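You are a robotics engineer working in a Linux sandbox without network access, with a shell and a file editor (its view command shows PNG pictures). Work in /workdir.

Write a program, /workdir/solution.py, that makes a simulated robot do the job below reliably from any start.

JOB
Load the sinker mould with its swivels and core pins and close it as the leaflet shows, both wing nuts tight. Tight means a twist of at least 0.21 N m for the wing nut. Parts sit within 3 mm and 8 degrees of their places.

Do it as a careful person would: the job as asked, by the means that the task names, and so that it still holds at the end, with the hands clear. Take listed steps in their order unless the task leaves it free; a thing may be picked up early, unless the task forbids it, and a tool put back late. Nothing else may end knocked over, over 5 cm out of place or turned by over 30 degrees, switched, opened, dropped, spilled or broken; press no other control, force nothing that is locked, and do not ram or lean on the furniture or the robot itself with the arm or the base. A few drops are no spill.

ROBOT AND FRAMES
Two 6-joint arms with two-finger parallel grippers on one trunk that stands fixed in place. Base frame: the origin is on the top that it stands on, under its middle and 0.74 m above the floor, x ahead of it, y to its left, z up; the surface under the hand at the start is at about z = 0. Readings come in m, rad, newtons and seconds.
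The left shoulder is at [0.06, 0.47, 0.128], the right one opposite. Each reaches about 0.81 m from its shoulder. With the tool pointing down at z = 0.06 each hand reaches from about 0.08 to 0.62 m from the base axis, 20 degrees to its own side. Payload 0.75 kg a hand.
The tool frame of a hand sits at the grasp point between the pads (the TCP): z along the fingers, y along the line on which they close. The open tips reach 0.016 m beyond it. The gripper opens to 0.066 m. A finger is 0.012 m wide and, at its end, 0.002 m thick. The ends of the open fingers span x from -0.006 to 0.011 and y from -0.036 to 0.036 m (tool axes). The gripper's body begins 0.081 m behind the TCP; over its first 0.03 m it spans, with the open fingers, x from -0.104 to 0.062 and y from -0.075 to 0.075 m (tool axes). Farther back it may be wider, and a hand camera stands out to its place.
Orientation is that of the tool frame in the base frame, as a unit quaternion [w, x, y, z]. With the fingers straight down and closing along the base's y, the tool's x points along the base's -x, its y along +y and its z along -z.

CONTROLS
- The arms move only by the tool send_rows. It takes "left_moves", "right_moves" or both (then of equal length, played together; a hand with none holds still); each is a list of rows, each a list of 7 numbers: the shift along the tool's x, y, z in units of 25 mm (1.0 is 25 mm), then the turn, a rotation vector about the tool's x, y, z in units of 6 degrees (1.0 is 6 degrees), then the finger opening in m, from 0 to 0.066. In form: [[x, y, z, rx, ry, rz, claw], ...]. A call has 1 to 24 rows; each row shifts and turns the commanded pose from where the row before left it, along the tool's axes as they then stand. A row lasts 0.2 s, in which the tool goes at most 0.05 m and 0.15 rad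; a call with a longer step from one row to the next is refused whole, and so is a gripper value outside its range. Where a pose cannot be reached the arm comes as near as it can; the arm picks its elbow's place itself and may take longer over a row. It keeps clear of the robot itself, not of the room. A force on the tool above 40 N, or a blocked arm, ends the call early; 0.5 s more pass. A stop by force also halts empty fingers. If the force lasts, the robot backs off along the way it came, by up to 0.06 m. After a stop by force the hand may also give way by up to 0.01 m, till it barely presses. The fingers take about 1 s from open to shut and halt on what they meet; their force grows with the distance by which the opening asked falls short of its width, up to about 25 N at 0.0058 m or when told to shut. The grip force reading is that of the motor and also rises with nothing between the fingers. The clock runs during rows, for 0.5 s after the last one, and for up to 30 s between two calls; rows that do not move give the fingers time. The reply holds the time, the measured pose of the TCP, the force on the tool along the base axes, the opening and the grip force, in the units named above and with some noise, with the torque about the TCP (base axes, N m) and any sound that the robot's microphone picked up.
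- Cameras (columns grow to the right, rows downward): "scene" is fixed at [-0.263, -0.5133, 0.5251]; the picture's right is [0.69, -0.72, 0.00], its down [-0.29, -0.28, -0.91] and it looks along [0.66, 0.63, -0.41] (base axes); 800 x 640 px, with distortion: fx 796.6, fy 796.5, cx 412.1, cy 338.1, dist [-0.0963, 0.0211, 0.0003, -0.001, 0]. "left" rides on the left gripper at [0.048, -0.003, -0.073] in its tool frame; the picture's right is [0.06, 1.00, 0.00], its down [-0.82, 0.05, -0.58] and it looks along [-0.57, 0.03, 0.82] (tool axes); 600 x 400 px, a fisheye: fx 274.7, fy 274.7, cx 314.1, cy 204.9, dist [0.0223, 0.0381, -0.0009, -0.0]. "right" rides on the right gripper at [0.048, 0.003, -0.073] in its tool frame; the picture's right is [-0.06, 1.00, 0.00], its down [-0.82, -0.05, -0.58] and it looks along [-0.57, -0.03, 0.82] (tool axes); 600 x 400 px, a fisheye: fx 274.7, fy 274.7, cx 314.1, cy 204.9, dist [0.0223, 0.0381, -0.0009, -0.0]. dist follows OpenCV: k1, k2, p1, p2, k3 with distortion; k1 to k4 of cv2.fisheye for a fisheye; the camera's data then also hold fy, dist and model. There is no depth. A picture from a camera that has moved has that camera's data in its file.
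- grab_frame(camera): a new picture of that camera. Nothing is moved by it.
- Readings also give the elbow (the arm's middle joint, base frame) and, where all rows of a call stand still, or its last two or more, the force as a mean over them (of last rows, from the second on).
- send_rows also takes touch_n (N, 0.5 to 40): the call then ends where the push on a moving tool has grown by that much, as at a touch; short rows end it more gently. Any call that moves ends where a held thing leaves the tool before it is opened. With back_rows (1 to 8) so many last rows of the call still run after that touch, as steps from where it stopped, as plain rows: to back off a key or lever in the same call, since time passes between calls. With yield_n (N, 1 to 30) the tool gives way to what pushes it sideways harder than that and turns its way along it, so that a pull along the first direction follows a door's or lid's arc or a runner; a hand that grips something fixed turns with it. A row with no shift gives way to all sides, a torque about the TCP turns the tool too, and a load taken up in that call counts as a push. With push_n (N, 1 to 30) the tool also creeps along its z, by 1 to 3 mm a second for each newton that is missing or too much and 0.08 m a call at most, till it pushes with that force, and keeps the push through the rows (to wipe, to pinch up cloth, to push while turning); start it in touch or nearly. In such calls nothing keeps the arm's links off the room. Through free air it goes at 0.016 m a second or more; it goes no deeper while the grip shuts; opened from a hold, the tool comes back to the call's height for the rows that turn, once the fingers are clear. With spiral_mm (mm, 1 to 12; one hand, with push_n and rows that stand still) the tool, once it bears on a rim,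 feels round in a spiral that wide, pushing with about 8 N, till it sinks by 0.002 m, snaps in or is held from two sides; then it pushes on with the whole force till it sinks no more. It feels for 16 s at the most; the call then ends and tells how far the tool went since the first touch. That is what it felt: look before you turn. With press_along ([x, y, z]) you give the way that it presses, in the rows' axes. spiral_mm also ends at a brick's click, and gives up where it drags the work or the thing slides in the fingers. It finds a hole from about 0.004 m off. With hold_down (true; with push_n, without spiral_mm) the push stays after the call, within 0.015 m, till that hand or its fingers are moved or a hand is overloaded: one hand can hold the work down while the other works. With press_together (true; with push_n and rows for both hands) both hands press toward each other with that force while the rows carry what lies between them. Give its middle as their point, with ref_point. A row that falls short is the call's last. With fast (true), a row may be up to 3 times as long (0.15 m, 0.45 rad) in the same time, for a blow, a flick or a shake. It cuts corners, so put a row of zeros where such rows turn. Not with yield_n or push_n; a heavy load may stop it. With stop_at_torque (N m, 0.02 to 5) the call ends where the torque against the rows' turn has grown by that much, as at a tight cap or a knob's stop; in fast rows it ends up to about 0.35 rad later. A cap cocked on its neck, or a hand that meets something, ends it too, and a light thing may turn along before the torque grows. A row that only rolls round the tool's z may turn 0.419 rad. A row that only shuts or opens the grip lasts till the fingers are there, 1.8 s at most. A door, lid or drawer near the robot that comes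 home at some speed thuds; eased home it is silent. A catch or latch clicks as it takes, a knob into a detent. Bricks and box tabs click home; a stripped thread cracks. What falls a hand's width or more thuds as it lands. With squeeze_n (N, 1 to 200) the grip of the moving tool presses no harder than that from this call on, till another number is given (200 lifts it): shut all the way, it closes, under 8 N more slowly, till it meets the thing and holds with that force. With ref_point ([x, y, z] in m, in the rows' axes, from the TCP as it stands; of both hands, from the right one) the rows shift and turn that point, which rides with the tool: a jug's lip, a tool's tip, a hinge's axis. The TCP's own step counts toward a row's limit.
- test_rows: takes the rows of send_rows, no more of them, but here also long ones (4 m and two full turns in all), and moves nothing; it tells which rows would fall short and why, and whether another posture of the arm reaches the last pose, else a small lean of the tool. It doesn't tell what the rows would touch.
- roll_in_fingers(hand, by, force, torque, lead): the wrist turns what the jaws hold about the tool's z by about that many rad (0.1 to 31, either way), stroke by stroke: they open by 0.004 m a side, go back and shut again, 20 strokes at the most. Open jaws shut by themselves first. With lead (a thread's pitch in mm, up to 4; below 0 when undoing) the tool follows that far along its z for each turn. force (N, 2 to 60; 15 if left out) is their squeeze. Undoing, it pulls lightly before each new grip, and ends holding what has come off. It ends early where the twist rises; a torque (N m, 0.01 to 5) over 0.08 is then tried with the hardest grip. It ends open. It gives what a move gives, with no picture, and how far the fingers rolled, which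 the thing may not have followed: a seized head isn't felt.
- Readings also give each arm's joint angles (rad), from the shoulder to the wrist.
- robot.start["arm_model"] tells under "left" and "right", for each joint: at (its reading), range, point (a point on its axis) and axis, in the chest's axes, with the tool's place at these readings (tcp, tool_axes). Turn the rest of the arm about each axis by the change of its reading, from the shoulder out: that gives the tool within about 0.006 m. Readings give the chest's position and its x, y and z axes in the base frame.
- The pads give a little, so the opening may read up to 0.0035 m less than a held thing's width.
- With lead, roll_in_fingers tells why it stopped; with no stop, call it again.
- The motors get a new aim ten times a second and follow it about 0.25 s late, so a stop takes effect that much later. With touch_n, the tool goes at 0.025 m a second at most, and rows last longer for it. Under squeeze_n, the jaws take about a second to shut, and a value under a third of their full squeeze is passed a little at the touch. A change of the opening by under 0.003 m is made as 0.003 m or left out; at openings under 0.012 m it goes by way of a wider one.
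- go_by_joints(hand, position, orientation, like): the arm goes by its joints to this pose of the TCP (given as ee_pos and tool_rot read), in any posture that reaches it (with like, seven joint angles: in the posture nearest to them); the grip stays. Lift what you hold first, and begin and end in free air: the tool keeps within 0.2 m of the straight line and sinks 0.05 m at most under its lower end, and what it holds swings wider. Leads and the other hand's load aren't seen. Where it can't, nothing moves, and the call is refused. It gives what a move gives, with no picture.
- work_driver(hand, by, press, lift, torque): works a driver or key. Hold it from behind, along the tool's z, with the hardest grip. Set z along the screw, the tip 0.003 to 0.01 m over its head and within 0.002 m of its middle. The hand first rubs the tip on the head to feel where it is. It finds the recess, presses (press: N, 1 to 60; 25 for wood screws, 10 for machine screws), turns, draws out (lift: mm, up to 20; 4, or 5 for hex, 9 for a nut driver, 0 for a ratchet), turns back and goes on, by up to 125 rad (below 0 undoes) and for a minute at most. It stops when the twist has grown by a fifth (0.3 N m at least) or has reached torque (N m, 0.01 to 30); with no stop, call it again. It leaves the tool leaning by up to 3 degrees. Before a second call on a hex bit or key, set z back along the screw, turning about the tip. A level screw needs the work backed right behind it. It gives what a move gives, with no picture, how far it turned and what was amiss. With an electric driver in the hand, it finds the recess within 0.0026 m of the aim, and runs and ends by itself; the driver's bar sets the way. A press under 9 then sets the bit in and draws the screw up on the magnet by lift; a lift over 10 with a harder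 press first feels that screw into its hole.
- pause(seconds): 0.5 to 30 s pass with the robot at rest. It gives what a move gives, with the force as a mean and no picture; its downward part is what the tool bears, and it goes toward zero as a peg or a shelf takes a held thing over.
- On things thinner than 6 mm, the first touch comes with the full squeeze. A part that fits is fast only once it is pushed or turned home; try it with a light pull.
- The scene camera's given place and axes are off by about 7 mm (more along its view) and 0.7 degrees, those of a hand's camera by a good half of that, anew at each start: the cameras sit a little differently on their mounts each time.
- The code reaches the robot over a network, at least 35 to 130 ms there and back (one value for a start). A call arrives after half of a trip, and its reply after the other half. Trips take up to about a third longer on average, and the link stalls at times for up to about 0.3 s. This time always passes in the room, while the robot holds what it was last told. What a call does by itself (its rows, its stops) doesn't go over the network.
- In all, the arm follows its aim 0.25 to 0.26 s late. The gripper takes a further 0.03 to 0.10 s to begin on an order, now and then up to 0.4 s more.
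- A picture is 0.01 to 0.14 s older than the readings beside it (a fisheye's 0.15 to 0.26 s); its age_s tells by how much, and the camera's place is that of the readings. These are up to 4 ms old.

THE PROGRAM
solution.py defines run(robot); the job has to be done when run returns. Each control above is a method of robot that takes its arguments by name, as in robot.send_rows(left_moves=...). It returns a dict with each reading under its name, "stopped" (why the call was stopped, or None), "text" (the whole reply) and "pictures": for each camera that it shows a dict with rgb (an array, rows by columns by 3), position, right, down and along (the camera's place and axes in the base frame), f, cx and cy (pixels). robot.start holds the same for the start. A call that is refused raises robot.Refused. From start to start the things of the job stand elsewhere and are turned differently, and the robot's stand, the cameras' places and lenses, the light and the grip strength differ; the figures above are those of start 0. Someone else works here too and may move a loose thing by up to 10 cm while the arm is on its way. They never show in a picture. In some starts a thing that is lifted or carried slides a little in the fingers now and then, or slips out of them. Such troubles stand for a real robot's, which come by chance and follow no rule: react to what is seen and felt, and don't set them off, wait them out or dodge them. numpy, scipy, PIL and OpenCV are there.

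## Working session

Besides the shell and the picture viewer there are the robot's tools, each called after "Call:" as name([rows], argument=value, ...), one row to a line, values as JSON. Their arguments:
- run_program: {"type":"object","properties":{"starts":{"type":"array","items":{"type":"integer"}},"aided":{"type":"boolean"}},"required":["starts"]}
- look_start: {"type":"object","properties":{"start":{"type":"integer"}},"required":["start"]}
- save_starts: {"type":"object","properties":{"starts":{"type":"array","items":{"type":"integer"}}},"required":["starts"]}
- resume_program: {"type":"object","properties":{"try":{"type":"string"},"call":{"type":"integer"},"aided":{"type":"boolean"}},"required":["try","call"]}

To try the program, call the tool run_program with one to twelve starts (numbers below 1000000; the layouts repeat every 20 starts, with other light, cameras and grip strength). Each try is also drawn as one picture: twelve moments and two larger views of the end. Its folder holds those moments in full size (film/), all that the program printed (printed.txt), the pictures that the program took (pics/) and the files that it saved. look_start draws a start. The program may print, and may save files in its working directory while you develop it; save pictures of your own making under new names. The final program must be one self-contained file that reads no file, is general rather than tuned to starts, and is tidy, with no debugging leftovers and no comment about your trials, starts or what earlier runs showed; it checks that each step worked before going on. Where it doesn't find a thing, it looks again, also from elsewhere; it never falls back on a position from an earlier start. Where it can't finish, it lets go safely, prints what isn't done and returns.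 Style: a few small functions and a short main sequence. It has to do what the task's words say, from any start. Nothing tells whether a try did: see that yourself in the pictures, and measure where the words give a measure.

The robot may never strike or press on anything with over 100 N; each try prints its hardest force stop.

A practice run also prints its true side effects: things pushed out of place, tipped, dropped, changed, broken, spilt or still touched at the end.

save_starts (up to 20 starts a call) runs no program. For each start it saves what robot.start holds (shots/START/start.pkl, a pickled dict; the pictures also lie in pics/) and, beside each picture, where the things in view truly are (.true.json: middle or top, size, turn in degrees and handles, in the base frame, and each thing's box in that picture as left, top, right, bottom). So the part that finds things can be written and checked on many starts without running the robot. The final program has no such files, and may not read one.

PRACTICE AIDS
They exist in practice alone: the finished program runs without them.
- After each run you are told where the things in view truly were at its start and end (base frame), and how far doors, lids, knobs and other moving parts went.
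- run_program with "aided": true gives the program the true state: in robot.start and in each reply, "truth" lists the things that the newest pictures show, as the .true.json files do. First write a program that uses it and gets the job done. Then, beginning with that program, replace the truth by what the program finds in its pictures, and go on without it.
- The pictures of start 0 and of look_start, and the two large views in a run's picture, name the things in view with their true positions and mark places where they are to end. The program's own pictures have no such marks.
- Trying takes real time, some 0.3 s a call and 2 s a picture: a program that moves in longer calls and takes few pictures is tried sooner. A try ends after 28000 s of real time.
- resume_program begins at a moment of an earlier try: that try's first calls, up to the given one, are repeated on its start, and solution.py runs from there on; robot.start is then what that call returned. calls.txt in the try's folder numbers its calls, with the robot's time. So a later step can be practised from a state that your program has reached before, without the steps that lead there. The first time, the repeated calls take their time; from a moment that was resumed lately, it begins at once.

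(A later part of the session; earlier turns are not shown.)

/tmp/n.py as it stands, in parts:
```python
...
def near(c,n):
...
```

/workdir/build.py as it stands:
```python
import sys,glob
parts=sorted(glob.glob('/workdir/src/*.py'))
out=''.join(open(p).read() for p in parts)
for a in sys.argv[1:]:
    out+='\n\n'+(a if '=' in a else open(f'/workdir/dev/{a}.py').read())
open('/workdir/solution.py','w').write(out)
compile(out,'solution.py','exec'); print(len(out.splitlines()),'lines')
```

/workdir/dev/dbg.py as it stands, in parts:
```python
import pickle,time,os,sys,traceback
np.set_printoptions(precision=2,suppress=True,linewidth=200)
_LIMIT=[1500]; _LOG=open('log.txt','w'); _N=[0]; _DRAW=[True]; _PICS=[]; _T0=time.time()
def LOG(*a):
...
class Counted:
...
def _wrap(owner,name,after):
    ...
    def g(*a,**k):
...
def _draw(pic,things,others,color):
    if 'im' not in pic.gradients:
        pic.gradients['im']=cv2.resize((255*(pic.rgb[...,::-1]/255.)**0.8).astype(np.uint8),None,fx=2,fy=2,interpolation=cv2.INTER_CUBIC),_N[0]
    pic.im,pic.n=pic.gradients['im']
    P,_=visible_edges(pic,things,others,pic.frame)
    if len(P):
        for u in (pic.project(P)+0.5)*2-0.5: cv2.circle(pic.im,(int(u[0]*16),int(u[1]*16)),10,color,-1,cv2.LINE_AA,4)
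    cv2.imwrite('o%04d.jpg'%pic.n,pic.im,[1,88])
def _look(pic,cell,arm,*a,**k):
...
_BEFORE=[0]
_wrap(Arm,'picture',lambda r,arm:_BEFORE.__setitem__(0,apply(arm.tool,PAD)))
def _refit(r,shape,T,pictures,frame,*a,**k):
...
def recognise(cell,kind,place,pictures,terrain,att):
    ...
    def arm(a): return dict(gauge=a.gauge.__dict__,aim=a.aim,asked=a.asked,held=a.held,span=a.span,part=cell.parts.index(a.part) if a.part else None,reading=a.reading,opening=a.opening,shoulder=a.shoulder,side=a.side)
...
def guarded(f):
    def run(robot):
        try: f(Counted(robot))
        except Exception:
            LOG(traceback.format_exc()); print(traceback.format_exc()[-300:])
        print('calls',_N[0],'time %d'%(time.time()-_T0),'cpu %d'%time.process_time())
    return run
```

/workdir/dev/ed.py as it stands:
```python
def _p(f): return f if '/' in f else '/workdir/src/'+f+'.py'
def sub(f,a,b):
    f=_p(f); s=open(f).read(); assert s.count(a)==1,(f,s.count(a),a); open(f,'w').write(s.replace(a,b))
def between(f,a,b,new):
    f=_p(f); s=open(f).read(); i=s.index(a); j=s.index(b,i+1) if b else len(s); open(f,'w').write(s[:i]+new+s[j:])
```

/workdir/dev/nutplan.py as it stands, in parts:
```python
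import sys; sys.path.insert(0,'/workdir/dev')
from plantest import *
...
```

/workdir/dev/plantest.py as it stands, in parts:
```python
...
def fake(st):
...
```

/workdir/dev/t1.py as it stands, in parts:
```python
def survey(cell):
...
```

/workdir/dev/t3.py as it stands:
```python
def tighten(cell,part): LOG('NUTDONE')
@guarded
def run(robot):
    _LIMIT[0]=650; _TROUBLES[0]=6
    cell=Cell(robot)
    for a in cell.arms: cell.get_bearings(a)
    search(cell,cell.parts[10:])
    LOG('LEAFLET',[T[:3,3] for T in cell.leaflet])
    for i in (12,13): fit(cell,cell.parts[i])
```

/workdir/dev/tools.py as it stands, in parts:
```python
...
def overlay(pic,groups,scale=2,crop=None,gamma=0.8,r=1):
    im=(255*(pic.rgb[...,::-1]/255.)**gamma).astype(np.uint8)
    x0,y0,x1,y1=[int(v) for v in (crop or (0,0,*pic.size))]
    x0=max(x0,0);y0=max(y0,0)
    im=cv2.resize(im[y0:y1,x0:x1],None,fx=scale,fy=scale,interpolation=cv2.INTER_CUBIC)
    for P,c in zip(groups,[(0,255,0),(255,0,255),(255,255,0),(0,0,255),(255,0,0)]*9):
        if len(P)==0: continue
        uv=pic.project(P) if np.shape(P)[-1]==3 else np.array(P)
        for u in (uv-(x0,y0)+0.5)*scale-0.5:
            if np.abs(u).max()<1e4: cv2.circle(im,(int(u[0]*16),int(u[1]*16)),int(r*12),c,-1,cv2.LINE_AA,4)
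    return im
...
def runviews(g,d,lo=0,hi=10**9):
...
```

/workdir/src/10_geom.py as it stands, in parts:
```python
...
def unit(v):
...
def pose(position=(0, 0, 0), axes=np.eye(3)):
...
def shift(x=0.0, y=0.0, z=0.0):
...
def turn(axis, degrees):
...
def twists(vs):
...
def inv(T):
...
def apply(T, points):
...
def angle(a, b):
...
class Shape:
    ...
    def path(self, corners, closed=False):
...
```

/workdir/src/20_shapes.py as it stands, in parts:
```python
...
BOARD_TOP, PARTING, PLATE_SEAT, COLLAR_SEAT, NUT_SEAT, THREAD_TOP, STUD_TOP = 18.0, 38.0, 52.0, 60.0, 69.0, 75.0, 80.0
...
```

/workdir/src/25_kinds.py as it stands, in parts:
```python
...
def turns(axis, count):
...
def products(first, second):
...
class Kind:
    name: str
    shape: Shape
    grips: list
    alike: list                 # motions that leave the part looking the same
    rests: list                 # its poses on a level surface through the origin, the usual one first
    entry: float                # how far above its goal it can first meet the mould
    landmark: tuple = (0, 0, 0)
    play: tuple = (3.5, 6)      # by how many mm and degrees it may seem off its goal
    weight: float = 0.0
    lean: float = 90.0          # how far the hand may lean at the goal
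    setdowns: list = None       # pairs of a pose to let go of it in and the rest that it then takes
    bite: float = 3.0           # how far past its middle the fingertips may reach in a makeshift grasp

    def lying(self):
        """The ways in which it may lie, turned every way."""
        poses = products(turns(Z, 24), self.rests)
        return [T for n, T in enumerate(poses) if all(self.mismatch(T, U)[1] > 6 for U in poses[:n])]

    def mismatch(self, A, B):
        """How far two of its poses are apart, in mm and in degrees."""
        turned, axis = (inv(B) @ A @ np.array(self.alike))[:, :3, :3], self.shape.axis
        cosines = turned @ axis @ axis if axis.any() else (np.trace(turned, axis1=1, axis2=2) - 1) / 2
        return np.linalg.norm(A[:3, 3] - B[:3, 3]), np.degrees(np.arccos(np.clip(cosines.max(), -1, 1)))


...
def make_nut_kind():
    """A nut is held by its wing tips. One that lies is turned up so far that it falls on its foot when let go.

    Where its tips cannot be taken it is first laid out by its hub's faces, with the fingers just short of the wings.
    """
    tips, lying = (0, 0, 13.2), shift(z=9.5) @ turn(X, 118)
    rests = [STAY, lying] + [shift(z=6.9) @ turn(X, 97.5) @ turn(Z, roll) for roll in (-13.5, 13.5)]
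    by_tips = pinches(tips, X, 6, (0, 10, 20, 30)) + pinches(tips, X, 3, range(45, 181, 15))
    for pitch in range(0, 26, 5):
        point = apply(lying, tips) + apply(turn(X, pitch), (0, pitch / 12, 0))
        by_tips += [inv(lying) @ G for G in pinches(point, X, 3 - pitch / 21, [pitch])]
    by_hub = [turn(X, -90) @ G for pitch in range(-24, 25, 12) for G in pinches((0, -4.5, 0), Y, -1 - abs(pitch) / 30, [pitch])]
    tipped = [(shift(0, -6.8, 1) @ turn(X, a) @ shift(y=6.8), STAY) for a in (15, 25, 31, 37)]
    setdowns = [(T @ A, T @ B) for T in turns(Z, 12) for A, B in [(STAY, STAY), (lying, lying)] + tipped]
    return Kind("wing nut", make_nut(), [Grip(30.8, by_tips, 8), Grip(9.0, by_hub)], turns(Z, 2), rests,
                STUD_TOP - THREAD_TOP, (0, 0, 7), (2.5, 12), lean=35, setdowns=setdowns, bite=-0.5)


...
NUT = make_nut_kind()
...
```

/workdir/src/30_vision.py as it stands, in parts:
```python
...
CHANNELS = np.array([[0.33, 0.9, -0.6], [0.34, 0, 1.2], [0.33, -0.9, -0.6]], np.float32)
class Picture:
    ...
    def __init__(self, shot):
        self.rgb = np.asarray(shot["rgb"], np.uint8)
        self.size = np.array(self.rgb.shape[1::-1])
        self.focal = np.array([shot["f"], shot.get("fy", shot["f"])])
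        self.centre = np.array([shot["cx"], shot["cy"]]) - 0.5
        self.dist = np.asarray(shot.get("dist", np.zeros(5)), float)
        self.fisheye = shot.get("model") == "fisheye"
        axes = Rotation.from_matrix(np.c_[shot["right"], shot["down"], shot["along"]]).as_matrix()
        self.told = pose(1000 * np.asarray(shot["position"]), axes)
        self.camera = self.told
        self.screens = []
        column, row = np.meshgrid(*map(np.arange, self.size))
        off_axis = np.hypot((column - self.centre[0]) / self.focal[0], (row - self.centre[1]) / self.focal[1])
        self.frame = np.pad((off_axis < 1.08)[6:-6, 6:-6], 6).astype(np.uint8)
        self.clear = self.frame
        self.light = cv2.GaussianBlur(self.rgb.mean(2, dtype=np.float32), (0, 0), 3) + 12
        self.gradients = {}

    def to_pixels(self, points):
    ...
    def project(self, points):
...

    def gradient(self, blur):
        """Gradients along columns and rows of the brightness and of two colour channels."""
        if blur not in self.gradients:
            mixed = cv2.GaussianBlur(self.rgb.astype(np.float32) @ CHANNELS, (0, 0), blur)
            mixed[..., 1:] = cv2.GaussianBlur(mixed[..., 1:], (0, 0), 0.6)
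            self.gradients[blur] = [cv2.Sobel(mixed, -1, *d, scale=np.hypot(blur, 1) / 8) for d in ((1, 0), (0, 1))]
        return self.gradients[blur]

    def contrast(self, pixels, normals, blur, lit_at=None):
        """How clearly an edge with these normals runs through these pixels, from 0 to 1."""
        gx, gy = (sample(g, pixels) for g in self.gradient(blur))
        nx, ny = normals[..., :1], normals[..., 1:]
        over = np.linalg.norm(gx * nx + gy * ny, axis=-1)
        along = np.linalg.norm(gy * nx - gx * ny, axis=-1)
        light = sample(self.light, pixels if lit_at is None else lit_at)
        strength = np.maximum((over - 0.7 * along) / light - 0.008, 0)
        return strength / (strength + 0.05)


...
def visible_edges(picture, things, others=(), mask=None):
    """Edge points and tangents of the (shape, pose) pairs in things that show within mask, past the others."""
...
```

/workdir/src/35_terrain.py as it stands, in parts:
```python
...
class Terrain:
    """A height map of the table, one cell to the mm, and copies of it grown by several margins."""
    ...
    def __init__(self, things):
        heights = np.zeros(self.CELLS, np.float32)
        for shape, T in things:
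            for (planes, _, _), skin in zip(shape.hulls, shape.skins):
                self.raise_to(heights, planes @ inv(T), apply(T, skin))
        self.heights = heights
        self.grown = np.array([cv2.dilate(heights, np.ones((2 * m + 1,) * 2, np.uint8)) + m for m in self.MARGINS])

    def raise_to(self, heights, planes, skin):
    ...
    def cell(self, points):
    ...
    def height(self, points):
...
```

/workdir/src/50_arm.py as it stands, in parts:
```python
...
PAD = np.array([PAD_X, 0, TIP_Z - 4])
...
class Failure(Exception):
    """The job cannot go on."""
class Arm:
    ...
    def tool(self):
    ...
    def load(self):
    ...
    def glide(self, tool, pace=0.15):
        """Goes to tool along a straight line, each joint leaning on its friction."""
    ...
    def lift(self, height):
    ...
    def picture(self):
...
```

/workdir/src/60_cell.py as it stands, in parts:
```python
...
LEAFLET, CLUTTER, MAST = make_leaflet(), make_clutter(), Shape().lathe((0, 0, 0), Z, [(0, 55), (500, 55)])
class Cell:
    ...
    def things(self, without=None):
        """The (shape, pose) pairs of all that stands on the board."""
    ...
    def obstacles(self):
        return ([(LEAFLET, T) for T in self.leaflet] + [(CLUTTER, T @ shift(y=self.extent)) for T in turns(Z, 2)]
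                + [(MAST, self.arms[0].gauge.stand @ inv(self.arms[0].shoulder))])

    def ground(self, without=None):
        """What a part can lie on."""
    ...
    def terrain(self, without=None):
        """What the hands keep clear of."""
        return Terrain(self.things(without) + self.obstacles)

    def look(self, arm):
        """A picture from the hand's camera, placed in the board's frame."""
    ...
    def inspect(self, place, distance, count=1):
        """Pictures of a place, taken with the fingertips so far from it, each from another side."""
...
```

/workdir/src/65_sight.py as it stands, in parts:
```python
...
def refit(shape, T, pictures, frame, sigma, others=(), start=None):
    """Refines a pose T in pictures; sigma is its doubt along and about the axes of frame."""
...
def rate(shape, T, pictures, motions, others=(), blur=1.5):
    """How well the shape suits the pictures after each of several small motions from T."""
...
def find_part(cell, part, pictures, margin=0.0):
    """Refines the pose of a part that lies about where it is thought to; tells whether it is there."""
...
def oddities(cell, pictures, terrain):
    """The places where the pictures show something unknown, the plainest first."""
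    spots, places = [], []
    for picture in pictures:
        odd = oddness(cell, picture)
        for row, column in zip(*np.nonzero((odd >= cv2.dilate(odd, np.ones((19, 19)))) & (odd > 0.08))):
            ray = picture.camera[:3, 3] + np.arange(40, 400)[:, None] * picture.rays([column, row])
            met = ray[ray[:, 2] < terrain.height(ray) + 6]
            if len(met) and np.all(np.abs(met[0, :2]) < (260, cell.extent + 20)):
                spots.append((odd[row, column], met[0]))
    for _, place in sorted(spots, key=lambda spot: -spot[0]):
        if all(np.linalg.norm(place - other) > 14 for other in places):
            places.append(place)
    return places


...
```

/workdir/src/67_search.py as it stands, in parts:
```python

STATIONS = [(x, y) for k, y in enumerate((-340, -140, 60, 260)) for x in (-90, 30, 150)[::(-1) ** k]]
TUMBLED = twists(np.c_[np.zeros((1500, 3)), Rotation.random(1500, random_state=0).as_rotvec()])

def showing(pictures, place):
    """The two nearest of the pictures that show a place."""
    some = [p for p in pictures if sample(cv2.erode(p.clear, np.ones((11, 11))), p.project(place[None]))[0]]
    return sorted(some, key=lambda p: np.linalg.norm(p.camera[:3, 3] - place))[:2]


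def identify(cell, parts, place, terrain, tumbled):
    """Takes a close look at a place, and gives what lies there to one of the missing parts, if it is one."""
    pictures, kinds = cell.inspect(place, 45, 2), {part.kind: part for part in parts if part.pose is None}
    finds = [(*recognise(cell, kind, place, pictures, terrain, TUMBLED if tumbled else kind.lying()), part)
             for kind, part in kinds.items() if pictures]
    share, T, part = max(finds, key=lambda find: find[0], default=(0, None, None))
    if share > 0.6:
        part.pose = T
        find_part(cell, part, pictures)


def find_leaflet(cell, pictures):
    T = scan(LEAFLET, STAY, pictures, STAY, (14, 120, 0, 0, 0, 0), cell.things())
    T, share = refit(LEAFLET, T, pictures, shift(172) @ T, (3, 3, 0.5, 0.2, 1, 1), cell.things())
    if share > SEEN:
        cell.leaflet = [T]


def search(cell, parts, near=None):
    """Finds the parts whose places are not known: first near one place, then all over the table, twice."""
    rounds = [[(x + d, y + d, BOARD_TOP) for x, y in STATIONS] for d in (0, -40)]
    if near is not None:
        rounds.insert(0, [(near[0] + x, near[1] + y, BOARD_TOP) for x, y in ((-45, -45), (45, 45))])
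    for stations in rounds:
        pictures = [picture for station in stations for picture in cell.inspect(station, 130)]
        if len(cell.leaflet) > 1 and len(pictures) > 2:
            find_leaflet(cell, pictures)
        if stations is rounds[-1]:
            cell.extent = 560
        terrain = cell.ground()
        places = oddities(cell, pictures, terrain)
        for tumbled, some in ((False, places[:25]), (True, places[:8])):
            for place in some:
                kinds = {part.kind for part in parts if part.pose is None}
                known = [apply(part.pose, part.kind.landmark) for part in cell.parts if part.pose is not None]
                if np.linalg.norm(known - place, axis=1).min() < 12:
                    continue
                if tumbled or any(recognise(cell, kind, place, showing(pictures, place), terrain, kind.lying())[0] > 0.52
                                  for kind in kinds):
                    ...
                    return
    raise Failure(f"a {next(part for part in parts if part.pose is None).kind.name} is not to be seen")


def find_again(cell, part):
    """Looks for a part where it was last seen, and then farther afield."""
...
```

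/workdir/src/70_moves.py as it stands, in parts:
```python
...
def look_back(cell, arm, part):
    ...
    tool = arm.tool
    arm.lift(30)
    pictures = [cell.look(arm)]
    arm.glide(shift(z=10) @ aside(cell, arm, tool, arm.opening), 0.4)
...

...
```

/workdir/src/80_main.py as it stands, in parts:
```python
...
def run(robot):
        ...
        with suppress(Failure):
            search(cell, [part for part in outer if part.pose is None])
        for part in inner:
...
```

```bash
cd /workdir
awk '$2=="recog" && $3=="wing"' runs/036_start72/log.txt | sed 's/\[ */[/' | awk '{y=$6+0; if (y<-440||y>440) print}' | sed 's/.*\] \([0-9] [0-9]* 0\.[0-9]*\) .*/\1/' | sort -k3 -r | head -5; python3 - <<'EOF'
import sys; sys.path.insert(0,'/workdir/dev')
from ed import *
sub('30_vision','''        self.gradients = {}
''','')
between('30_vision','    def gradient(self, blur):','    def contrast(','''    @lru_cache(maxsize=8)
    def gradient(self, blur):
        """Gradients along columns and rows of the brightness and of two colour channels."""
        mixed = cv2.GaussianBlur(self.rgb.astype(np.float32) @ CHANNELS, (0, 0), blur)
        mixed[..., 1:] = cv2.GaussianBlur(mixed[..., 1:], (0, 0), 0.6)
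        return [cv2.Sobel(mixed, -1, *d, scale=np.hypot(blur, 1) / 8) for d in ((1, 0), (0, 1))]

''')
sub('35_terrain','''        self.grown = np.array([cv2.dilate(heights, np.ones((2 * m + 1,) * 2, np.uint8)) + m for m in self.MARGINS])
''','''        self.grown = np.empty((len(self.MARGINS), *self.CELLS), np.float16)
        for grown, margin in zip(self.grown, self.MARGINS):
            grown[:] = cv2.dilate(heights, np.ones((2 * margin + 1,) * 2, np.uint8)) + margin
''')
sub('25_kinds','''    bite: float = 3.0 ''','''    propped: tuple = ()         # how it may lean on an edge
    bite: float = 3.0 ''')
sub('25_kinds','products(turns(Z, 24), self.rests)','products(turns(Z, 24), [*self.rests, *self.propped])')
sub('25_kinds','''lean=35, setdowns=setdowns, bite=-0.5)''','''lean=35, setdowns=setdowns,
                propped=[turn(X, 62) @ turn(Z, roll) for roll in (-15, 0, 15)], bite=-0.5)''')
sub('60_cell','''        return ([(LEAFLET, T) for T in self.leaflet] + [(CLUTTER, T @ shift(y=self.extent)) for T in turns(Z, 2)]
                + [(MAST, self.arms[0].gauge.stand @ inv(self.arms[0].shoulder))])
''','''        return [(LEAFLET, T) for T in self.leaflet] + [(MAST, self.arms[0].gauge.stand @ inv(self.arms[0].shoulder))]
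''')
sub('60_cell','''Terrain(self.things(without) + self.obstacles)''','''Terrain(self.things(without) + self.obstacles + [(CLUTTER, T @ shift(y=self.extent)) for T in turns(Z, 2)])''')
sub('65_sight','(260, cell.extent + 20)','(280, 560)')
between('67_search','def identify(','def find_leaflet(','''def is_new(cell, place):
    """Whether no known part lies at this place."""
    known = [apply(part.pose, part.kind.landmark) for part in cell.parts if part.pose is not None]
    return np.linalg.norm(known - place, axis=1).min() > 11


def best_match(cell, parts, place, pictures, ground, tumbled=False):
    """The share of edges, the pose and the one of the missing parts that suit the pictures of a place best."""
    kinds = {part.kind: part for part in parts if part.pose is None and pictures}
    finds = [(*recognise(cell, kind, place, pictures, ground, TUMBLED if tumbled else kind.lying()), part)
             for kind, part in kinds.items()]
    finds = [(share, T, part) for share, T, part in finds if is_new(cell, apply(T, part.kind.landmark))]
    return max(finds, key=lambda find: find[0], default=(0, None, None))


def identify(cell, parts, place, ground, tumbled):
    """Takes a close look at a place, and gives what lies there to one of the missing parts, if it is one."""
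    cell.extent = max(cell.extent, abs(place[1]))
    pictures = cell.inspect(place, 45, 2)
    share, T, part = best_match(cell, parts, place, pictures, ground, tumbled)
    if share > 0.6:
        part.pose = T
        find_part(cell, part, pictures)


''')
between('67_search','''        if stations is rounds[-1]:''','''    raise Failure(f"a {next''','''        ground = cell.ground()
        places = oddities(cell, pictures, ground)
        inside, beyond = ([place for place in places if (abs(place[1]) < cell.extent + 10) == flag] for flag in (True, False))
        for some, needed in ((inside[:25], 0.52), (beyond[:15], 0.65), (inside[:8], 0)):
            for place in filter(lambda place: is_new(cell, place), some):
                if not needed or best_match(cell, parts, place, showing(pictures, place), ground)[0] > needed:
                    identify(cell, parts, place, ground, not needed)
                if all(part.pose is not None for part in parts):
                    return
''')
sub('70_moves','''    arm.lift(30)
    pictures = [cell.look(arm)]''','''    arm.glide(pose(30 * unit(Z - tool[2, 1] * tool[:3, 1])) @ tool)
    pictures = [cell.look(arm)]''')
sub('dev/dbg.py','''    if 'im' not in pic.gradients:
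        pic.gradients['im']=cv2.resize((255*(pic.rgb[...,::-1]/255.)**0.8).astype(np.uint8),None,fx=2,fy=2,interpolation=cv2.INTER_CUBIC),_N[0]
    pic.im,pic.n=pic.gradients['im']
''','''    key=pic.n=pic.number
    if key not in _IMS:
        _IMS[key]=cv2.resize((255*(pic.rgb[...,::-1]/255.)**0.8).astype(np.uint8),None,fx=2,fy=2,interpolation=cv2.INTER_CUBIC)
        while len(_IMS)>4: _IMS.pop(next(iter(_IMS)))
    im=_IMS[key]
''')
sub('dev/dbg.py','cv2.circle(pic.im,','cv2.circle(im,')
sub('dev/dbg.py',"%pic.n,pic.im,","%pic.n,im,")
sub('dev/dbg.py',"_PICS=[];","_IMS={};")
sub('dev/dbg.py',"_wrap(Arm,'picture',lambda r,arm:_BEFORE.__setitem__(0,apply(arm.tool,PAD)))","_wrap(Arm,'picture',lambda r,arm:(_BEFORE.__setitem__(0,apply(arm.tool,PAD)),setattr(r,'number',_N[0])))")
sub('dev/dbg.py',"'cpu %d'%time.process_time())","'cpu %d'%time.process_time(),'MB %d'%(resource.getrusage(0).ru_maxrss/1024))")
sub('dev/dbg.py',"import pickle,","import resource,pickle,")
EOF
head -14 src/10_geom.py; grep -n "gradient" src/*.py; cat src/45_gauge.py
```

```text
2 84 0.45
2 84 0.42
2 84 0.37
2 84 0.31
2 84 0.29
from contextlib import suppress
from copy import copy
from dataclasses import dataclass

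import cv2
import numpy as np
from scipy.spatial import ConvexHull
from scipy.spatial.transform import Rotation

# ------------------------------------------------------------------ geometry
# Lengths are in mm and poses are 4 x 4 matrices throughout.

X, Y, Z = np.eye(3)

src/30_vision.py:68:    def gradient(self, blur):
src/30_vision.py:76:        gx, gy = (sample(g, pixels) for g in self.gradient(blur))
src/65_sight.py:104:    gx, gy = (g / picture.light[..., None] for g in picture.gradient(1.2))


# --------------------------------------------------------------- calibration

MOUNTS = {"left": twist((47.8, -2.9, -73.5, -0.4901, -0.4613, 1.4605)),
          "right": twist((47.7, 2.9, -73.9, -0.4695, -0.4980, 1.5752))}


def find_mount(side, pictures, openings):
    """Where the camera sits on the hand, from the edges of the fingers at several openings."""
    views = []
    for picture, opening in zip(pictures, openings):
        picture.camera, fingers = MOUNTS[side], fingers_at(np.eye(4), opening)
        views.append((picture, np.vstack([apply(T, s.points) for s, T in fingers]),
                      np.vstack([s.tangents for s, _ in fingers])))
    motions = np.array([shift(x, y, z) for x in np.arange(-12, 12.1, 1.5) for y in np.arange(-9, 9.1, 1.5)
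                        for z in range(-14, 15, 2)])
    scores = sum(edge_score(*view, motions, 2.5, view[0].frame) for view in views)
    T, share, _ = fit_edges(views, motions[scores.argmax()], (4, 3, 4, 0.25, 0.25, 0.25), prior=np.eye(4))
    return inv(T) @ MOUNTS[side], share


class Gauge:
    """A Kalman filter for where an arm stands in the board's frame and what its joint readings lack."""

    SPREAD = np.r_[12, 12, 5, 0.006, 0.006, 0.02, 0.005, 0.02, 0.02, 0.04, 0.04, 0.04]
    SHOVE = np.r_[10, 10, 0, 0, 0, 0.025, np.zeros(6)]      # by how much the board may have been pushed
    DRIFT = np.r_[0.5, 0.5, 0.5, np.full(3, 5e-4), np.full(6, 1.5e-3)]

    def __init__(self, stand, mount):
        self.stand, self.mount, self.offsets = stand, mount, np.zeros(6)
        self.covariance = np.diag(self.SPREAD ** 2)
        self.last = None

    def camera(self, reading, change=np.zeros(12)):
        return self.stand @ twist(change[:6]) @ forward(reading + self.offsets + change[6:]) @ self.mount

    def slopes(self, reading, change=np.zeros(12)):
        """The camera's twist, in its own frame, for a change in each entry of the state."""
        back = inv(self.camera(reading, change))
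        return np.array([untwist(back @ self.camera(reading, change + d)) for d in 1e-5 * np.eye(12)]).T / 1e-5

    def loosen(self, amount):
        self.covariance = self.covariance + amount * np.diag(self.DRIFT ** 2)

    def guesses(self, picture, reading, things):
        """Changes of the state that are worth refining: the best of a grid over its doubt."""
        picture.camera = self.camera(reading)
        points, tangents = visible_edges(picture, things)
        if len(points) < 20:
            return []
        chosen = np.random.default_rng(0).permutation(len(points))[:300]
        points, tangents = points[chosen], tangents[chosen]
        root, slopes = np.linalg.cholesky(self.covariance), self.slopes(reading)
        local = apply(inv(picture.camera), points)
        flows = [(picture.to_pixels(apply(twist(0.01 * v), local)) - picture.to_pixels(local)).ravel() / 0.01
                 for v in (slopes @ root).T]
        directions, spreads, _ = np.linalg.svd(np.array(flows) / np.sqrt(len(points)), full_matrices=False)
        counts = np.minimum(np.floor(2.6 * spreads[:4] / 5), (50, 12, 4, 2)).astype(int)
        grid = np.stack(np.meshgrid(*[np.arange(-n, n + 1) * 5.0 for n in counts]), -1).reshape(-1, 4)
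        grid = grid[np.linalg.norm(grid / spreads[:4], axis=1) < 3.3]
        changes = (grid / spreads[:4]) @ (root @ directions[:, :4]).T
        motions = picture.camera @ twists(-changes @ slopes.T) @ inv(picture.camera)
        scores, best = edge_score(picture, points, tangents, motions, 2.5, picture.clear), []
        while len(best) < 3 and scores.max() > 0:
            best.append(scores.argmax())
            scores[np.linalg.norm(grid - grid[best[-1]], axis=1) < 9] = 0
        return list(changes[best])

    def refine(self, picture, reading, things, change, rounds):
        stiffness = np.linalg.inv(self.covariance)
        for reaches in rounds:
            picture.camera = self.camera(reading, change)
            points, tangents = visible_edges(picture, things)
            slopes = self.slopes(reading, change)
            for reach in reaches:
                picture.camera = self.camera(reading, change)
                H, g, share = edge_equations(picture, points, tangents, picture.camera, reach)
                H = stiffness + slopes.T @ H @ slopes
                change = change + np.linalg.solve(H, -slopes.T @ g - stiffness @ change)
        return share, change, H

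    def match(self, picture, reading, things):
        """The share of edges that the best fit explains, its change of state and its information."""
        fits = [self.refine(picture, reading, things, change, ((8, 6, 5, 4), (4, 3, 3, 2, 2, 1.5, 1.5)))
                for change in self.guesses(picture, reading, things)]
        return max(fits, key=lambda fit: fit[0], default=(0, np.zeros(12), None))

    def update(self, picture, reading, things, needed=0.45):
        """Places the picture's camera by the things that it shows, and learns from that."""
        self.loosen(0.05 + (0 if self.last is None else min(np.linalg.norm(reading - self.last), 1.5)))
        self.last = reading
        share, change, H = self.match(picture, reading, things)
        if share < needed:
            shoved = copy(self)
            shoved.covariance = self.covariance + np.diag(self.SHOVE ** 2)
            fit = shoved.match(picture, reading, things)
            share, change, H = fit if fit[0] > 0.6 else (share, change, H)
        if share >= needed:
            self.stand, self.offsets = self.stand @ twist(change[:6]), self.offsets + change[6:]
            self.covariance = np.linalg.inv(H)
        picture.camera = self.camera(reading)
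        return share
```

```bash
cd /workdir && python3 - <<'EOF'
import sys; sys.path.insert(0,'/workdir/dev')
from ed import *
sub('10_geom','from dataclasses import dataclass\n','from dataclasses import dataclass\nfrom functools import lru_cache\n')
sub('67_search','''    cell.extent = max(cell.extent, abs(place[1]))
    pictures = cell.inspect(place, 45, 2)
    share''','''    pictures = cell.inspect(place, 45, 2)
    share''')
between('67_search','def search(cell, parts, near=None):','def find_again(','''def survey(cell, parts, stations):
    """Looks down from the stations and follows up what shows there, first as parts at rest, then lying anyhow."""
    pictures = [picture for x, y in stations for picture in cell.inspect((x, y, BOARD_TOP), 130)]
    if len(cell.leaflet) > 1 and len(pictures) > 2:
        find_leaflet(cell, pictures)
    ground = cell.ground()
    places = oddities(cell, pictures, ground)
    inside = [place for place in places if abs(place[1]) < cell.extent]
    beyond = [place for place in places if abs(place[1]) >= cell.extent]
    for some, needed in ((inside[:25], 0.52), (beyond[:15], 0.6)):
        for place in some:
            if is_new(cell, place) and best_match(cell, parts, place, showing(pictures, place), ground)[0] > needed:
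                cell.extent = max(cell.extent, abs(place[1]))
                identify(cell, parts, place, ground, False)
    for place in inside[:8]:
        if missing(parts) and is_new(cell, place):
            identify(cell, parts, place, ground, True)


def search(cell, parts, near=None):
    """Finds the parts whose places are not known: first near one place, then all over the table, twice."""
    rounds = [STATIONS, STATIONS - 40]
    for stations in rounds if near is None else [near[:2] + [(-45, -45), (45, 45)], *rounds]:
        survey(cell, parts, stations)
        if not missing(parts):
            return
    raise Failure(f"a {missing(parts)[0].kind.name} is not to be seen")


''')
sub('67_search','''STATIONS = [(x, y) for k, y in enumerate((-340, -140, 60, 260)) for x in (-90, 30, 150)[::(-1) ** k]]''','''STATIONS = np.array([(x, y) for k, y in enumerate((-340, -140, 60, 260)) for x in (-90, 30, 150)[::(-1) ** k]])''')
sub('67_search','''def showing(pictures, place):''','''def missing(parts):
    return [part for part in parts if part.pose is None]


def showing(pictures, place):''')
sub('67_search','''{part.kind: part for part in parts if part.pose is None and pictures}''','''{part.kind: part for part in missing(parts) if pictures}''')
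sub('80_main','search(cell, [part for part in outer if part.pose is None])','search(cell, missing(outer))')
EOF
cat src/67_search.py | sed -n 1,40p | head -5; grep -h -E "slipped|held thing|SOUND" runs/02[4-9]*/log.txt runs/03*/log.txt | cut -c1-150 | sed 's/^ *[0-9]* //' | sort | uniq -c | sort -rn | head; grep -l -E "slipped" runs/*/log.txt; grep -c "SLID? 2" runs/03[356]*/log.txt | tr '\n' ' '
```

```text
STATIONS = np.array([(x, y) for k, y in enumerate((-340, -140, 60, 260)) for x in (-90, 30, 150)[::(-1) ** k]])
TUMBLED = twists(np.c_[np.zeros((1500, 3)), Rotation.random(1500, random_state=0).as_rotvec()])

      3 STOPPED send_rows stopped in row 3 (left hand): the held thing left the tool; the commanded pose is now the measured one
      3 STOPPED send_rows stopped in row 2 (left hand): the held thing left the tool; the commanded pose is now the measured one
      2 STOPPED send_rows stopped in row 1 (left hand): the held thing left the tool; the commanded pose is now the measured one
      1 STOPPED send_rows stopped in row 8 (left hand): the held thing left the tool; the commanded pose is now the measured one
      1 STOPPED send_rows stopped in row 6 (left hand): the held thing left the tool; the commanded pose is now the measured one
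      1 STOPPED send_rows stopped in row 5 (right hand): the held thing left the tool; the commanded pose is now the measured one
      1 STOPPED send_rows stopped in row 3 (right hand): the held thing left the tool; the commanded pose is now the measured one
      1 STOPPED send_rows stopped in row 11 (right hand): the held thing left the tool; the commanded pose is now the measured one
      1 SOUND ['heard: thud']
runs/033_start21/log.txt:0 runs/033_start27/log.txt:1 runs/033_start33/log.txt:1 runs/033_start40/log.txt:0 runs/035_start42/log.txt:4 runs/035_start46/log.txt:5 runs/035_start48/log.txt:4 runs/035_start58/log.txt:0 runs/036_start66/log.txt:1 runs/036_start67/log.txt:0 runs/036_start68/log.txt:0 runs/036_start70/log.txt:0 runs/036_start72/log.txt:0 runs/036_start74/log.txt:0 runs/036_start78/log.txt:0 runs/036_start79/log.txt:1 
```

```bash
cd /workdir && cat dev/full.py; python3 dev/leaf2.py | tail -3 | cut -c1-80; python3 build.py dbg full && python3 dev/smoke.py; cat > /tmp/t.py <<'EOF'
import sys; sys.path.insert(0,'/workdir/dev')
from plantest import *
import resource
V=runviews(globals(),'runs/036_start72',0,47)
P=[picture(globals(),v) for v in V if v['tool'][2,3]>120][:12]
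c=fake(72); find_leaflet(c,P); g=c.ground(); pl=oddities(c,P,g)
print(len(pl),sum(abs(p[1])>=440 for p in pl))
for p in [p for p in pl if abs(p[1])<440][:8]+[p for p in pl if abs(p[1])>=440][:15]:
    t=time.time(); s,T,part=best_match(c,c.parts[10:],p,showing(P,p),g); print(p.round(),'%.2f'%s,part and part.kind.name,part and '%d'%angle(T[:3,2],Z),'%.1f'%(time.time()-t),end='; ')
print(resource.getrusage(0).ru_maxrss/1024)
EOF
python3 /tmp/t.py
```

```text
_LIMIT[0]=2200; _TROUBLES[0]=10
run=guarded(run)
 [  20. -448.   18.]
 [ -13. -332.   24.]
 [ -44. -476.   63.]]
1888 lines
undefined: set()
unknown attrs: set()
unused: {'load_state'}
108 15
[  55. -159.   23.] 0.93 collar 3 1.6; [  -8. -158.   24.] 0.94 collar 4 1.6; [ -23. -345.   24.] 0.79 wing nut 119 1.7; [ 100. -419.    6.] 0.41 collar 93 1.7; [ 117. -420.    6.] 0.44 wing nut 123 1.7; [ 160. -335.    5.] 0.42 wing nut 64 1.7; [ -36. -329.   24.] 0.48 wing nut 118 1.8; [ -30. -359.   24.] 0.79 wing nut 118 1.7; [  27. -498.    6.] 0.51 wing nut 63 1.0; [ -54. -553.    6.] 0.60 collar 79 1.5; [  -4. -489.    6.] 0.39 wing nut 59 1.5; [  19. -456.    6.] 0.45 wing nut 121 1.6; [  37. -456.    6.] 0.41 wing nut 62 1.6; [ -49. -514.    6.] 0.41 wing nut 67 1.6; [  98. -547.    5.] 0.29 collar 89 1.6; [ -50. -493.    6.] 0.38 collar 102 1.6; [  40. -553.    6.] 0.17 wing nut 95 1.0; [  69. -544.    6.] 0.29 wing nut 63 1.6; [  11. -539.    6.] 0.25 wing nut 3 1.5; [-205. -522.    6.] 0.25 collar 91 0.9; [  94. -510.    5.] 0.14 wing nut 1 1.5; [  98. -475.    6.] 0.22 collar 82 1.6; [ 129. -445.    5.] 0.50 collar 101 1.0; 202.71875
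```

```bash
cd /workdir && grep -E "recog wing nut \[ *1[56][0-9]\. +-3[23]" runs/036_start72/log.txt | cut -c1-110; grep -E "recog wing nut \[ *[67][0-9]\. +-(39|40)" runs/036_start66/log.txt | cut -c1-110; cd runs/036_start72; python3 ../../dev/mont.py o0025.jpg o0027.jpg -c 2 -s 0.6
```

```text
  59  recog wing nut [ 160. -335.    5.] 2 84 0.35 [ 154.4 -328.3   17.1] tilt 3
  88  recog wing nut [ 168. -337.    6.] 1 84 0.57 [ 155.3 -345.6    8.8] tilt 121
  92  recog wing nut [ 168. -337.    6.] 2 84 0.30 [ 157.8 -329.1    7. ] tilt 6
 150  recog wing nut [ 161. -336.    5.] 2 84 0.45 [ 157.7 -329.4    4.9] tilt 6
 159  recog wing nut [ 161. -336.    5.] 2 1500 0.32 [ 156.9 -340.    11.9] tilt 21
 211  recog wing nut [ 162. -334.    5.] 2 84 0.41 [ 156.2 -337.9    7.2] tilt 119
 244  recog wing nut [ 162. -334.    5.] 2 1500 0.28 [ 159.1 -343.7    9.2] tilt 72
  59  recog wing nut [  69. -397.    6.] 2 84 0.51 [  69.2 -415.5    8. ] tilt 107
  77  recog wing nut [  69. -397.    6.] 2 1500 0.71 [  68.7 -401.8    5.9] tilt 62
```

View /tmp/a.png

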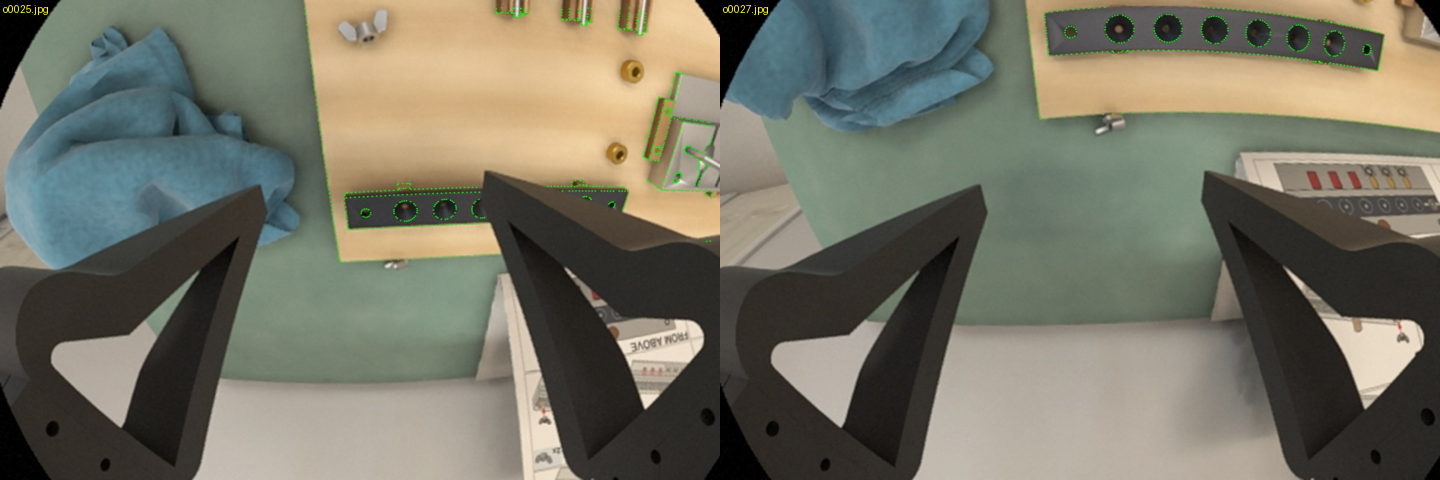

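```bash
cd /workdir/runs/036_start72; python3 ../../dev/mont.py o0090.jpg o0092.jpg o0157.jpg o0159.jpg o0242.jpg o0244.jpg -x 350,100,900,500 -c 3 -s 0.85
```

```text
(no output)
```

View /tmp/a.png

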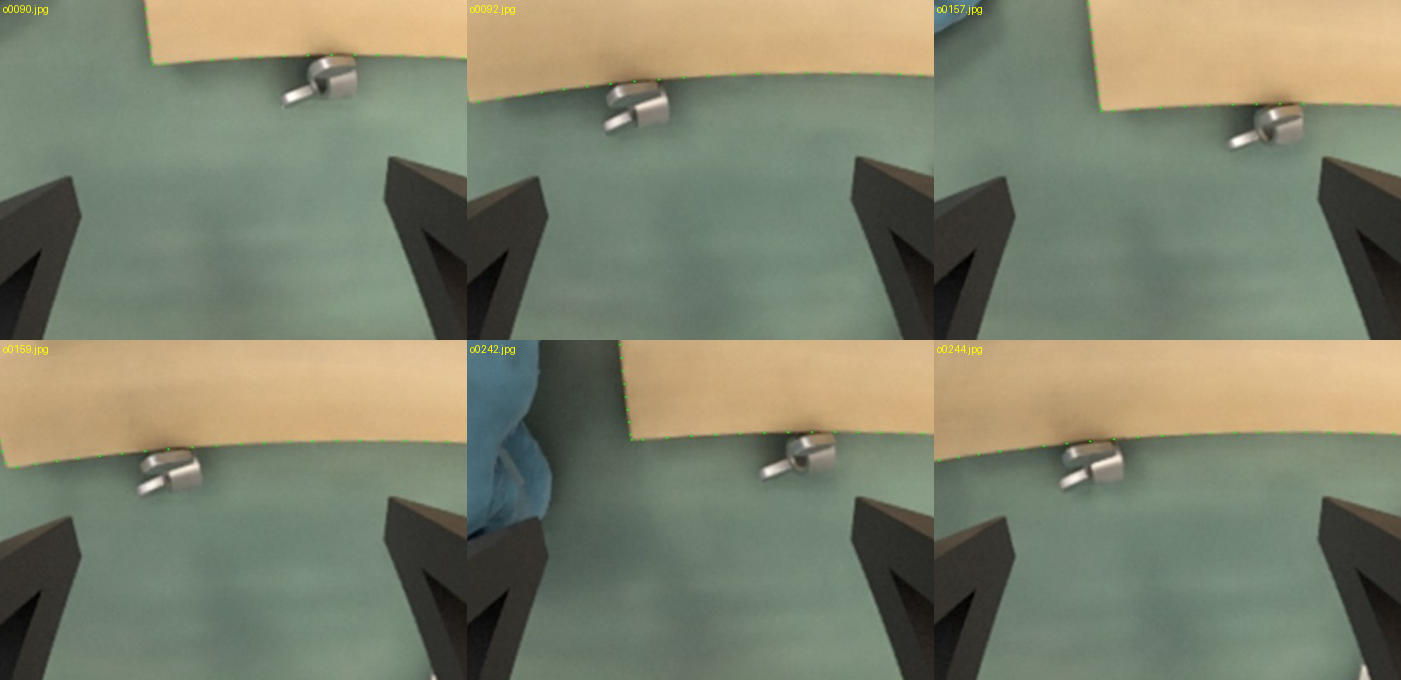

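```bash
cd /workdir && cat > /tmp/t.py <<'EOF'
import sys; sys.path.insert(0,'/workdir/dev')
from plantest import *
for f in glob.glob('shots/12/pics/*.true.json'):
    d=json.load(open(f))
    for t in (d if isinstance(d,list) else d.get('things',d)):
        if 'nut' in t['name'] and t['tilt']==65: print({k:v for k,v in t.items() if k!='box'})
V={v['n']:v for v in runviews(globals(),'runs/036_start72')}
c=fake(72); g=c.ground()
P=[picture(globals(),V[n]) for n in (157,159)]
# brute force with free height
C=np.array([159,-333,12.]); res=[]
offs=np.array([(x,y,z) for x in range(-4,5,2) for y in range(-4,5,2) for z in (-4,-2,0,2,4)],float)
t=time.time()
for A in TUMBLED:
    T=pose(C-apply(A,(0,0,8.4)))@A; M=twists(np.c_[offs,0*offs]); s=rate(NUT.shape,T,P,M,blur=2.0); res.append((s.max(),M[s.argmax()]@T))
res.sort(key=lambda r:-r[0]); print(time.time()-t)
best=None
for s,T in res[:12]:
    for _ in range(3): T,sh=refit(NUT.shape,T,P,pose(apply(T,NUT.landmark)),(3,3,1.5,6,6,10),c.things())
    print('%.3f %.2f'%(s,sh),apply(T,(0,0,8.4)),T[:3,2],T[:3,0],'tilt %.0f'%angle(T[:3,2],Z),'low %.1f'%apply(T,NUT.shape.skin)[:,2].min(), 'minx %.1f'%apply(T,NUT.shape.skin)[:,0].min())
    if best is None or sh>best[0]: best=(sh,T)
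pickle.dump(best[1],open('dev/nut12.pkl','wb'))
ims=[]
for p in P:
    pts,_=visible_edges(p,[(NUT.shape,best[1])],c.things()); u=p.project(C[None])[0]; ims.append(overlay(p,[pts],8,(u[0]-40,u[1]-30,u[0]+40,u[1]+30),r=2))
cv2.imwrite('/tmp/a.png',np.hstack(ims))
EOF
python3 /tmp/t.py
```

```text
{'name': 'wing nut', 'centre': [0.519, -0.323, 0.012], 'size': [0.031, 0.014, 0.017], 'yaw': -27.0, 'tilt': 65, 'foot_top_z': [-0.007, 0.031]}
{'name': 'wing nut', 'centre': [0.519, -0.323, 0.012], 'size': [0.031, 0.014, 0.017], 'yaw': -27.0, 'tilt': 65, 'foot_top_z': [-0.007, 0.031]}
{'name': 'wing nut', 'centre': [0.519, -0.323, 0.012], 'size': [0.031, 0.014, 0.017], 'yaw': -27.0, 'tilt': 65, 'foot_top_z': [-0.007, 0.031]}
9.810489892959595
0.473 0.53 [ 159.17 -333.23   12.89] [ 0.19 -0.88  0.44] [ 0.47 -0.32 -0.82] tilt 64 low 0.2 minx 150.9
0.468 0.58 [ 158.85 -333.15   11.68] [ 0.13 -0.92  0.36] [-0.57  0.23  0.79] tilt 69 low -0.3 minx 149.6
0.460 0.45 [ 157.11 -327.84    5.86] [ 0.17  0.22 -0.96] [-0.6   0.8   0.07] tilt 164 low -3.4 minx 147.7
0.458 0.30 [ 156.2  -337.03   15.25] [-0.16  0.94  0.32] [ 0.04 -0.31  0.95] tilt 72 low 1.9 minx 150.5
0.454 0.30 [ 155.12 -336.47   11.62] [-0.49  0.82  0.3 ] [-0.34 -0.5   0.8 ] tilt 72 low -0.2 minx 145.7
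0.452 0.34 [ 156.19 -336.95   15.33] [-0.16  0.93  0.33] [ 0.04 -0.33  0.94] tilt 71 low 2.1 minx 150.5
0.450 0.38 [ 158.68 -334.06    7.41] [ 0.04  0.99 -0.13] [-0.62  0.13  0.78] tilt 98 low -6.1 minx 148.3
0.446 0.34 [ 154.36 -335.91    8.41] [-0.34 -0.32  0.88] [0.24 0.88 0.41] tilt 28 low -2.2 minx 147.3
0.444 0.35 [ 156.86 -332.47   11.08] [-0.04  1.   -0.01] [-0.56 -0.02  0.83] tilt 90 low -2.6 minx 147.0
0.443 0.29 [ 155.4  -337.23    8.38] [-0.17 -0.56  0.81] [0.08 0.81 0.58] tilt 36 low -2.9 minx 149.7
0.441 0.29 [ 156.81 -336.04   10.28] [-0.38  0.65  0.65] [-0.32 -0.76  0.57] tilt 49 low -0.6 minx 148.4
0.441 0.35 [ 156.61 -335.87   11.74] [ 0.1   0.79 -0.61] [-0.41  0.59  0.7 ] tilt 128 low -3.3 minx 149.0
```

View /tmp/a.png

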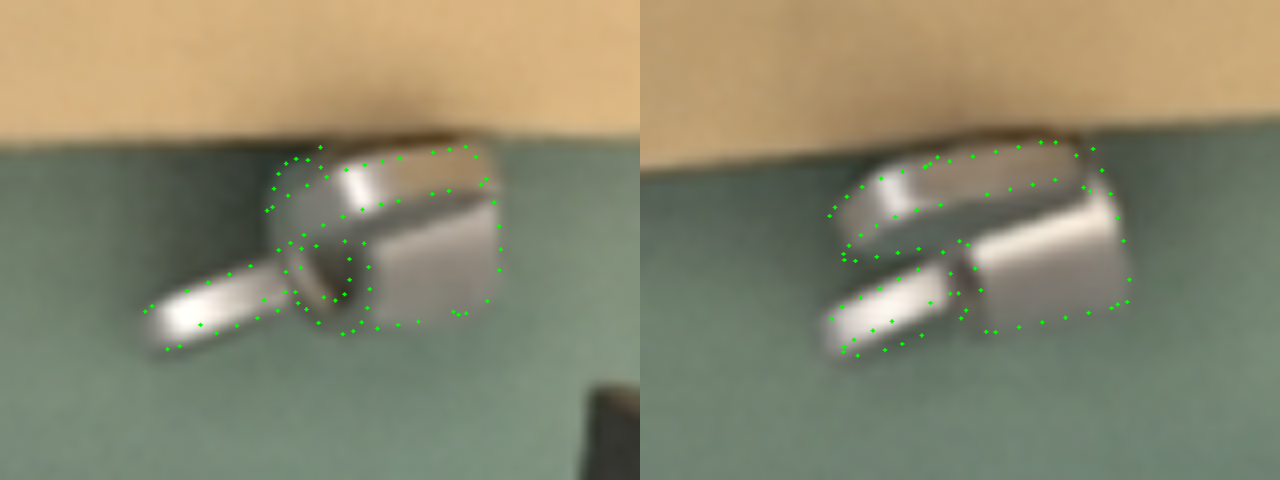

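```bash
cd /workdir && cat > /tmp/t.py <<'EOF'
import sys; sys.path.insert(0,'/workdir/dev')
from plantest import *
def recog(cell, kind, place, pictures, terrain, attitudes, top=12, blur=2.0):
    shape, outline, guesses = kind.shape, kind.shape.skin, []
    offsets = np.array([(x, y, 0) for x in np.arange(-12, 13, 2.0) for y in np.arange(-12, 13, 2.0)])
    for T in attitudes:
        T = pose(place - apply(T, kind.landmark)) @ T
        points = apply(T, outline) + offsets[:, None]
        drops = (points[..., 2] - terrain.height(points)).min(1)
        motions = twists(np.c_[offsets - np.outer(drops, Z), 0 * offsets])
        scores = rate(shape, T, pictures, motions, blur=blur)
        guesses.append((scores.max(), motions[scores.argmax()] @ T))
    fits = []
    for s, T in sorted(guesses, key=lambda guess: -guess[0])[:top]:
        for _ in range(3):
            T, share = refit(shape, T, pictures, pose(apply(T, kind.landmark)), (3, 3, 1.5, 6, 6, 10), cell.things())
        fits.append((share, T))
    return fits
N12=pickle.load(open('dev/nut12.pkl','rb'))
def job(a):
    d,ns,place=a
    V={v['n']:v for v in runviews(globals(),'runs/'+d)}
    c=fake(int(d[-2:])); g=c.ground(); g.heights=cv2.erode(g.heights,np.ones((5,5)))
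    P=[picture(globals(),V[n]) for n in ns]; t=time.time()
    F=recog(c,NUT,np.array(place,float),P,g,TUMBLED,30)
    k=int(np.argmax([f[0] for f in F]))
    print(d,ns,'best rank',k,'%.2f'%F[k][0],apply(F[k][1],(0,0,8.4)).round(),'tilt %.0f'%angle(F[k][1][:3,2],Z),'err',np.round(NUT.mismatch(F[k][1],N12)),'shares',np.round(sorted([f[0] for f in F])[::-1][:8],2),'%.0fs'%(time.time()-t),flush=True)
from multiprocessing import Pool
with Pool(2) as p: p.map(job,[('036_start72',(90,92),(168,-337,6)),('036_start72',(157,159),(161,-336,5)),('036_start72',(242,244),(162,-334,5)),('036_start66',(75,77),(69,-397,6)),('035_start58',(66,68),(97,-419,5)),('035_start58',(83,85),(-21,22,32)),('035_start58',(128,130),(-14,26,24)),('035_start58',(138,140),(-64,247,27))],1)
EOF
python3 /tmp/t.py
```

```text
036_start72 (90, 92) best rank 14 0.68 [ 159. -333.   13.] tilt 66 err [1. 8.] shares [0.68 0.54 0.43 0.39 0.39 0.37 0.37 0.34] 14s
036_start72 (157, 159) best rank 0 0.57 [ 159. -333.   13.] tilt 64 err [1. 9.] shares [0.57 0.49 0.45 0.42 0.39 0.37 0.36 0.35] 14s
036_start72 (242, 244) best rank 11 0.55 [ 159. -333.   13.] tilt 65 err [1. 9.] shares [0.55 0.55 0.53 0.39 0.39 0.38 0.37 0.36] 14s
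036_start66 (75, 77) best rank 0 0.71 [  65. -396.   10.] tilt 61 err [117. 130.] shares [0.71 0.71 0.71 0.7  0.68 0.68 0.68 0.67] 14s
035_start58 (66, 68) best rank 14 0.37 [ 110. -422.    8.] tilt 65 err [104.  49.] shares [0.37 0.36 0.36 0.36 0.36 0.35 0.35 0.34] 14s
035_start58 (83, 85) best rank 10 0.42 [-9. 22. 37.] tilt 58 err [393.  59.] shares [0.42 0.4  0.39 0.39 0.38 0.38 0.38 0.38] 15s
035_start58 (128, 130) best rank 12 0.46 [-7. 22. 36.] tilt 58 err [392.  65.] shares [0.46 0.4  0.37 0.37 0.36 0.36 0.35 0.35] 14s
035_start58 (138, 140) best rank 16 0.44 [-75. 259.  31.] tilt 152 err [627. 129.] shares [0.44 0.42 0.41 0.41 0.38 0.38 0.37 0.37] 15s
```

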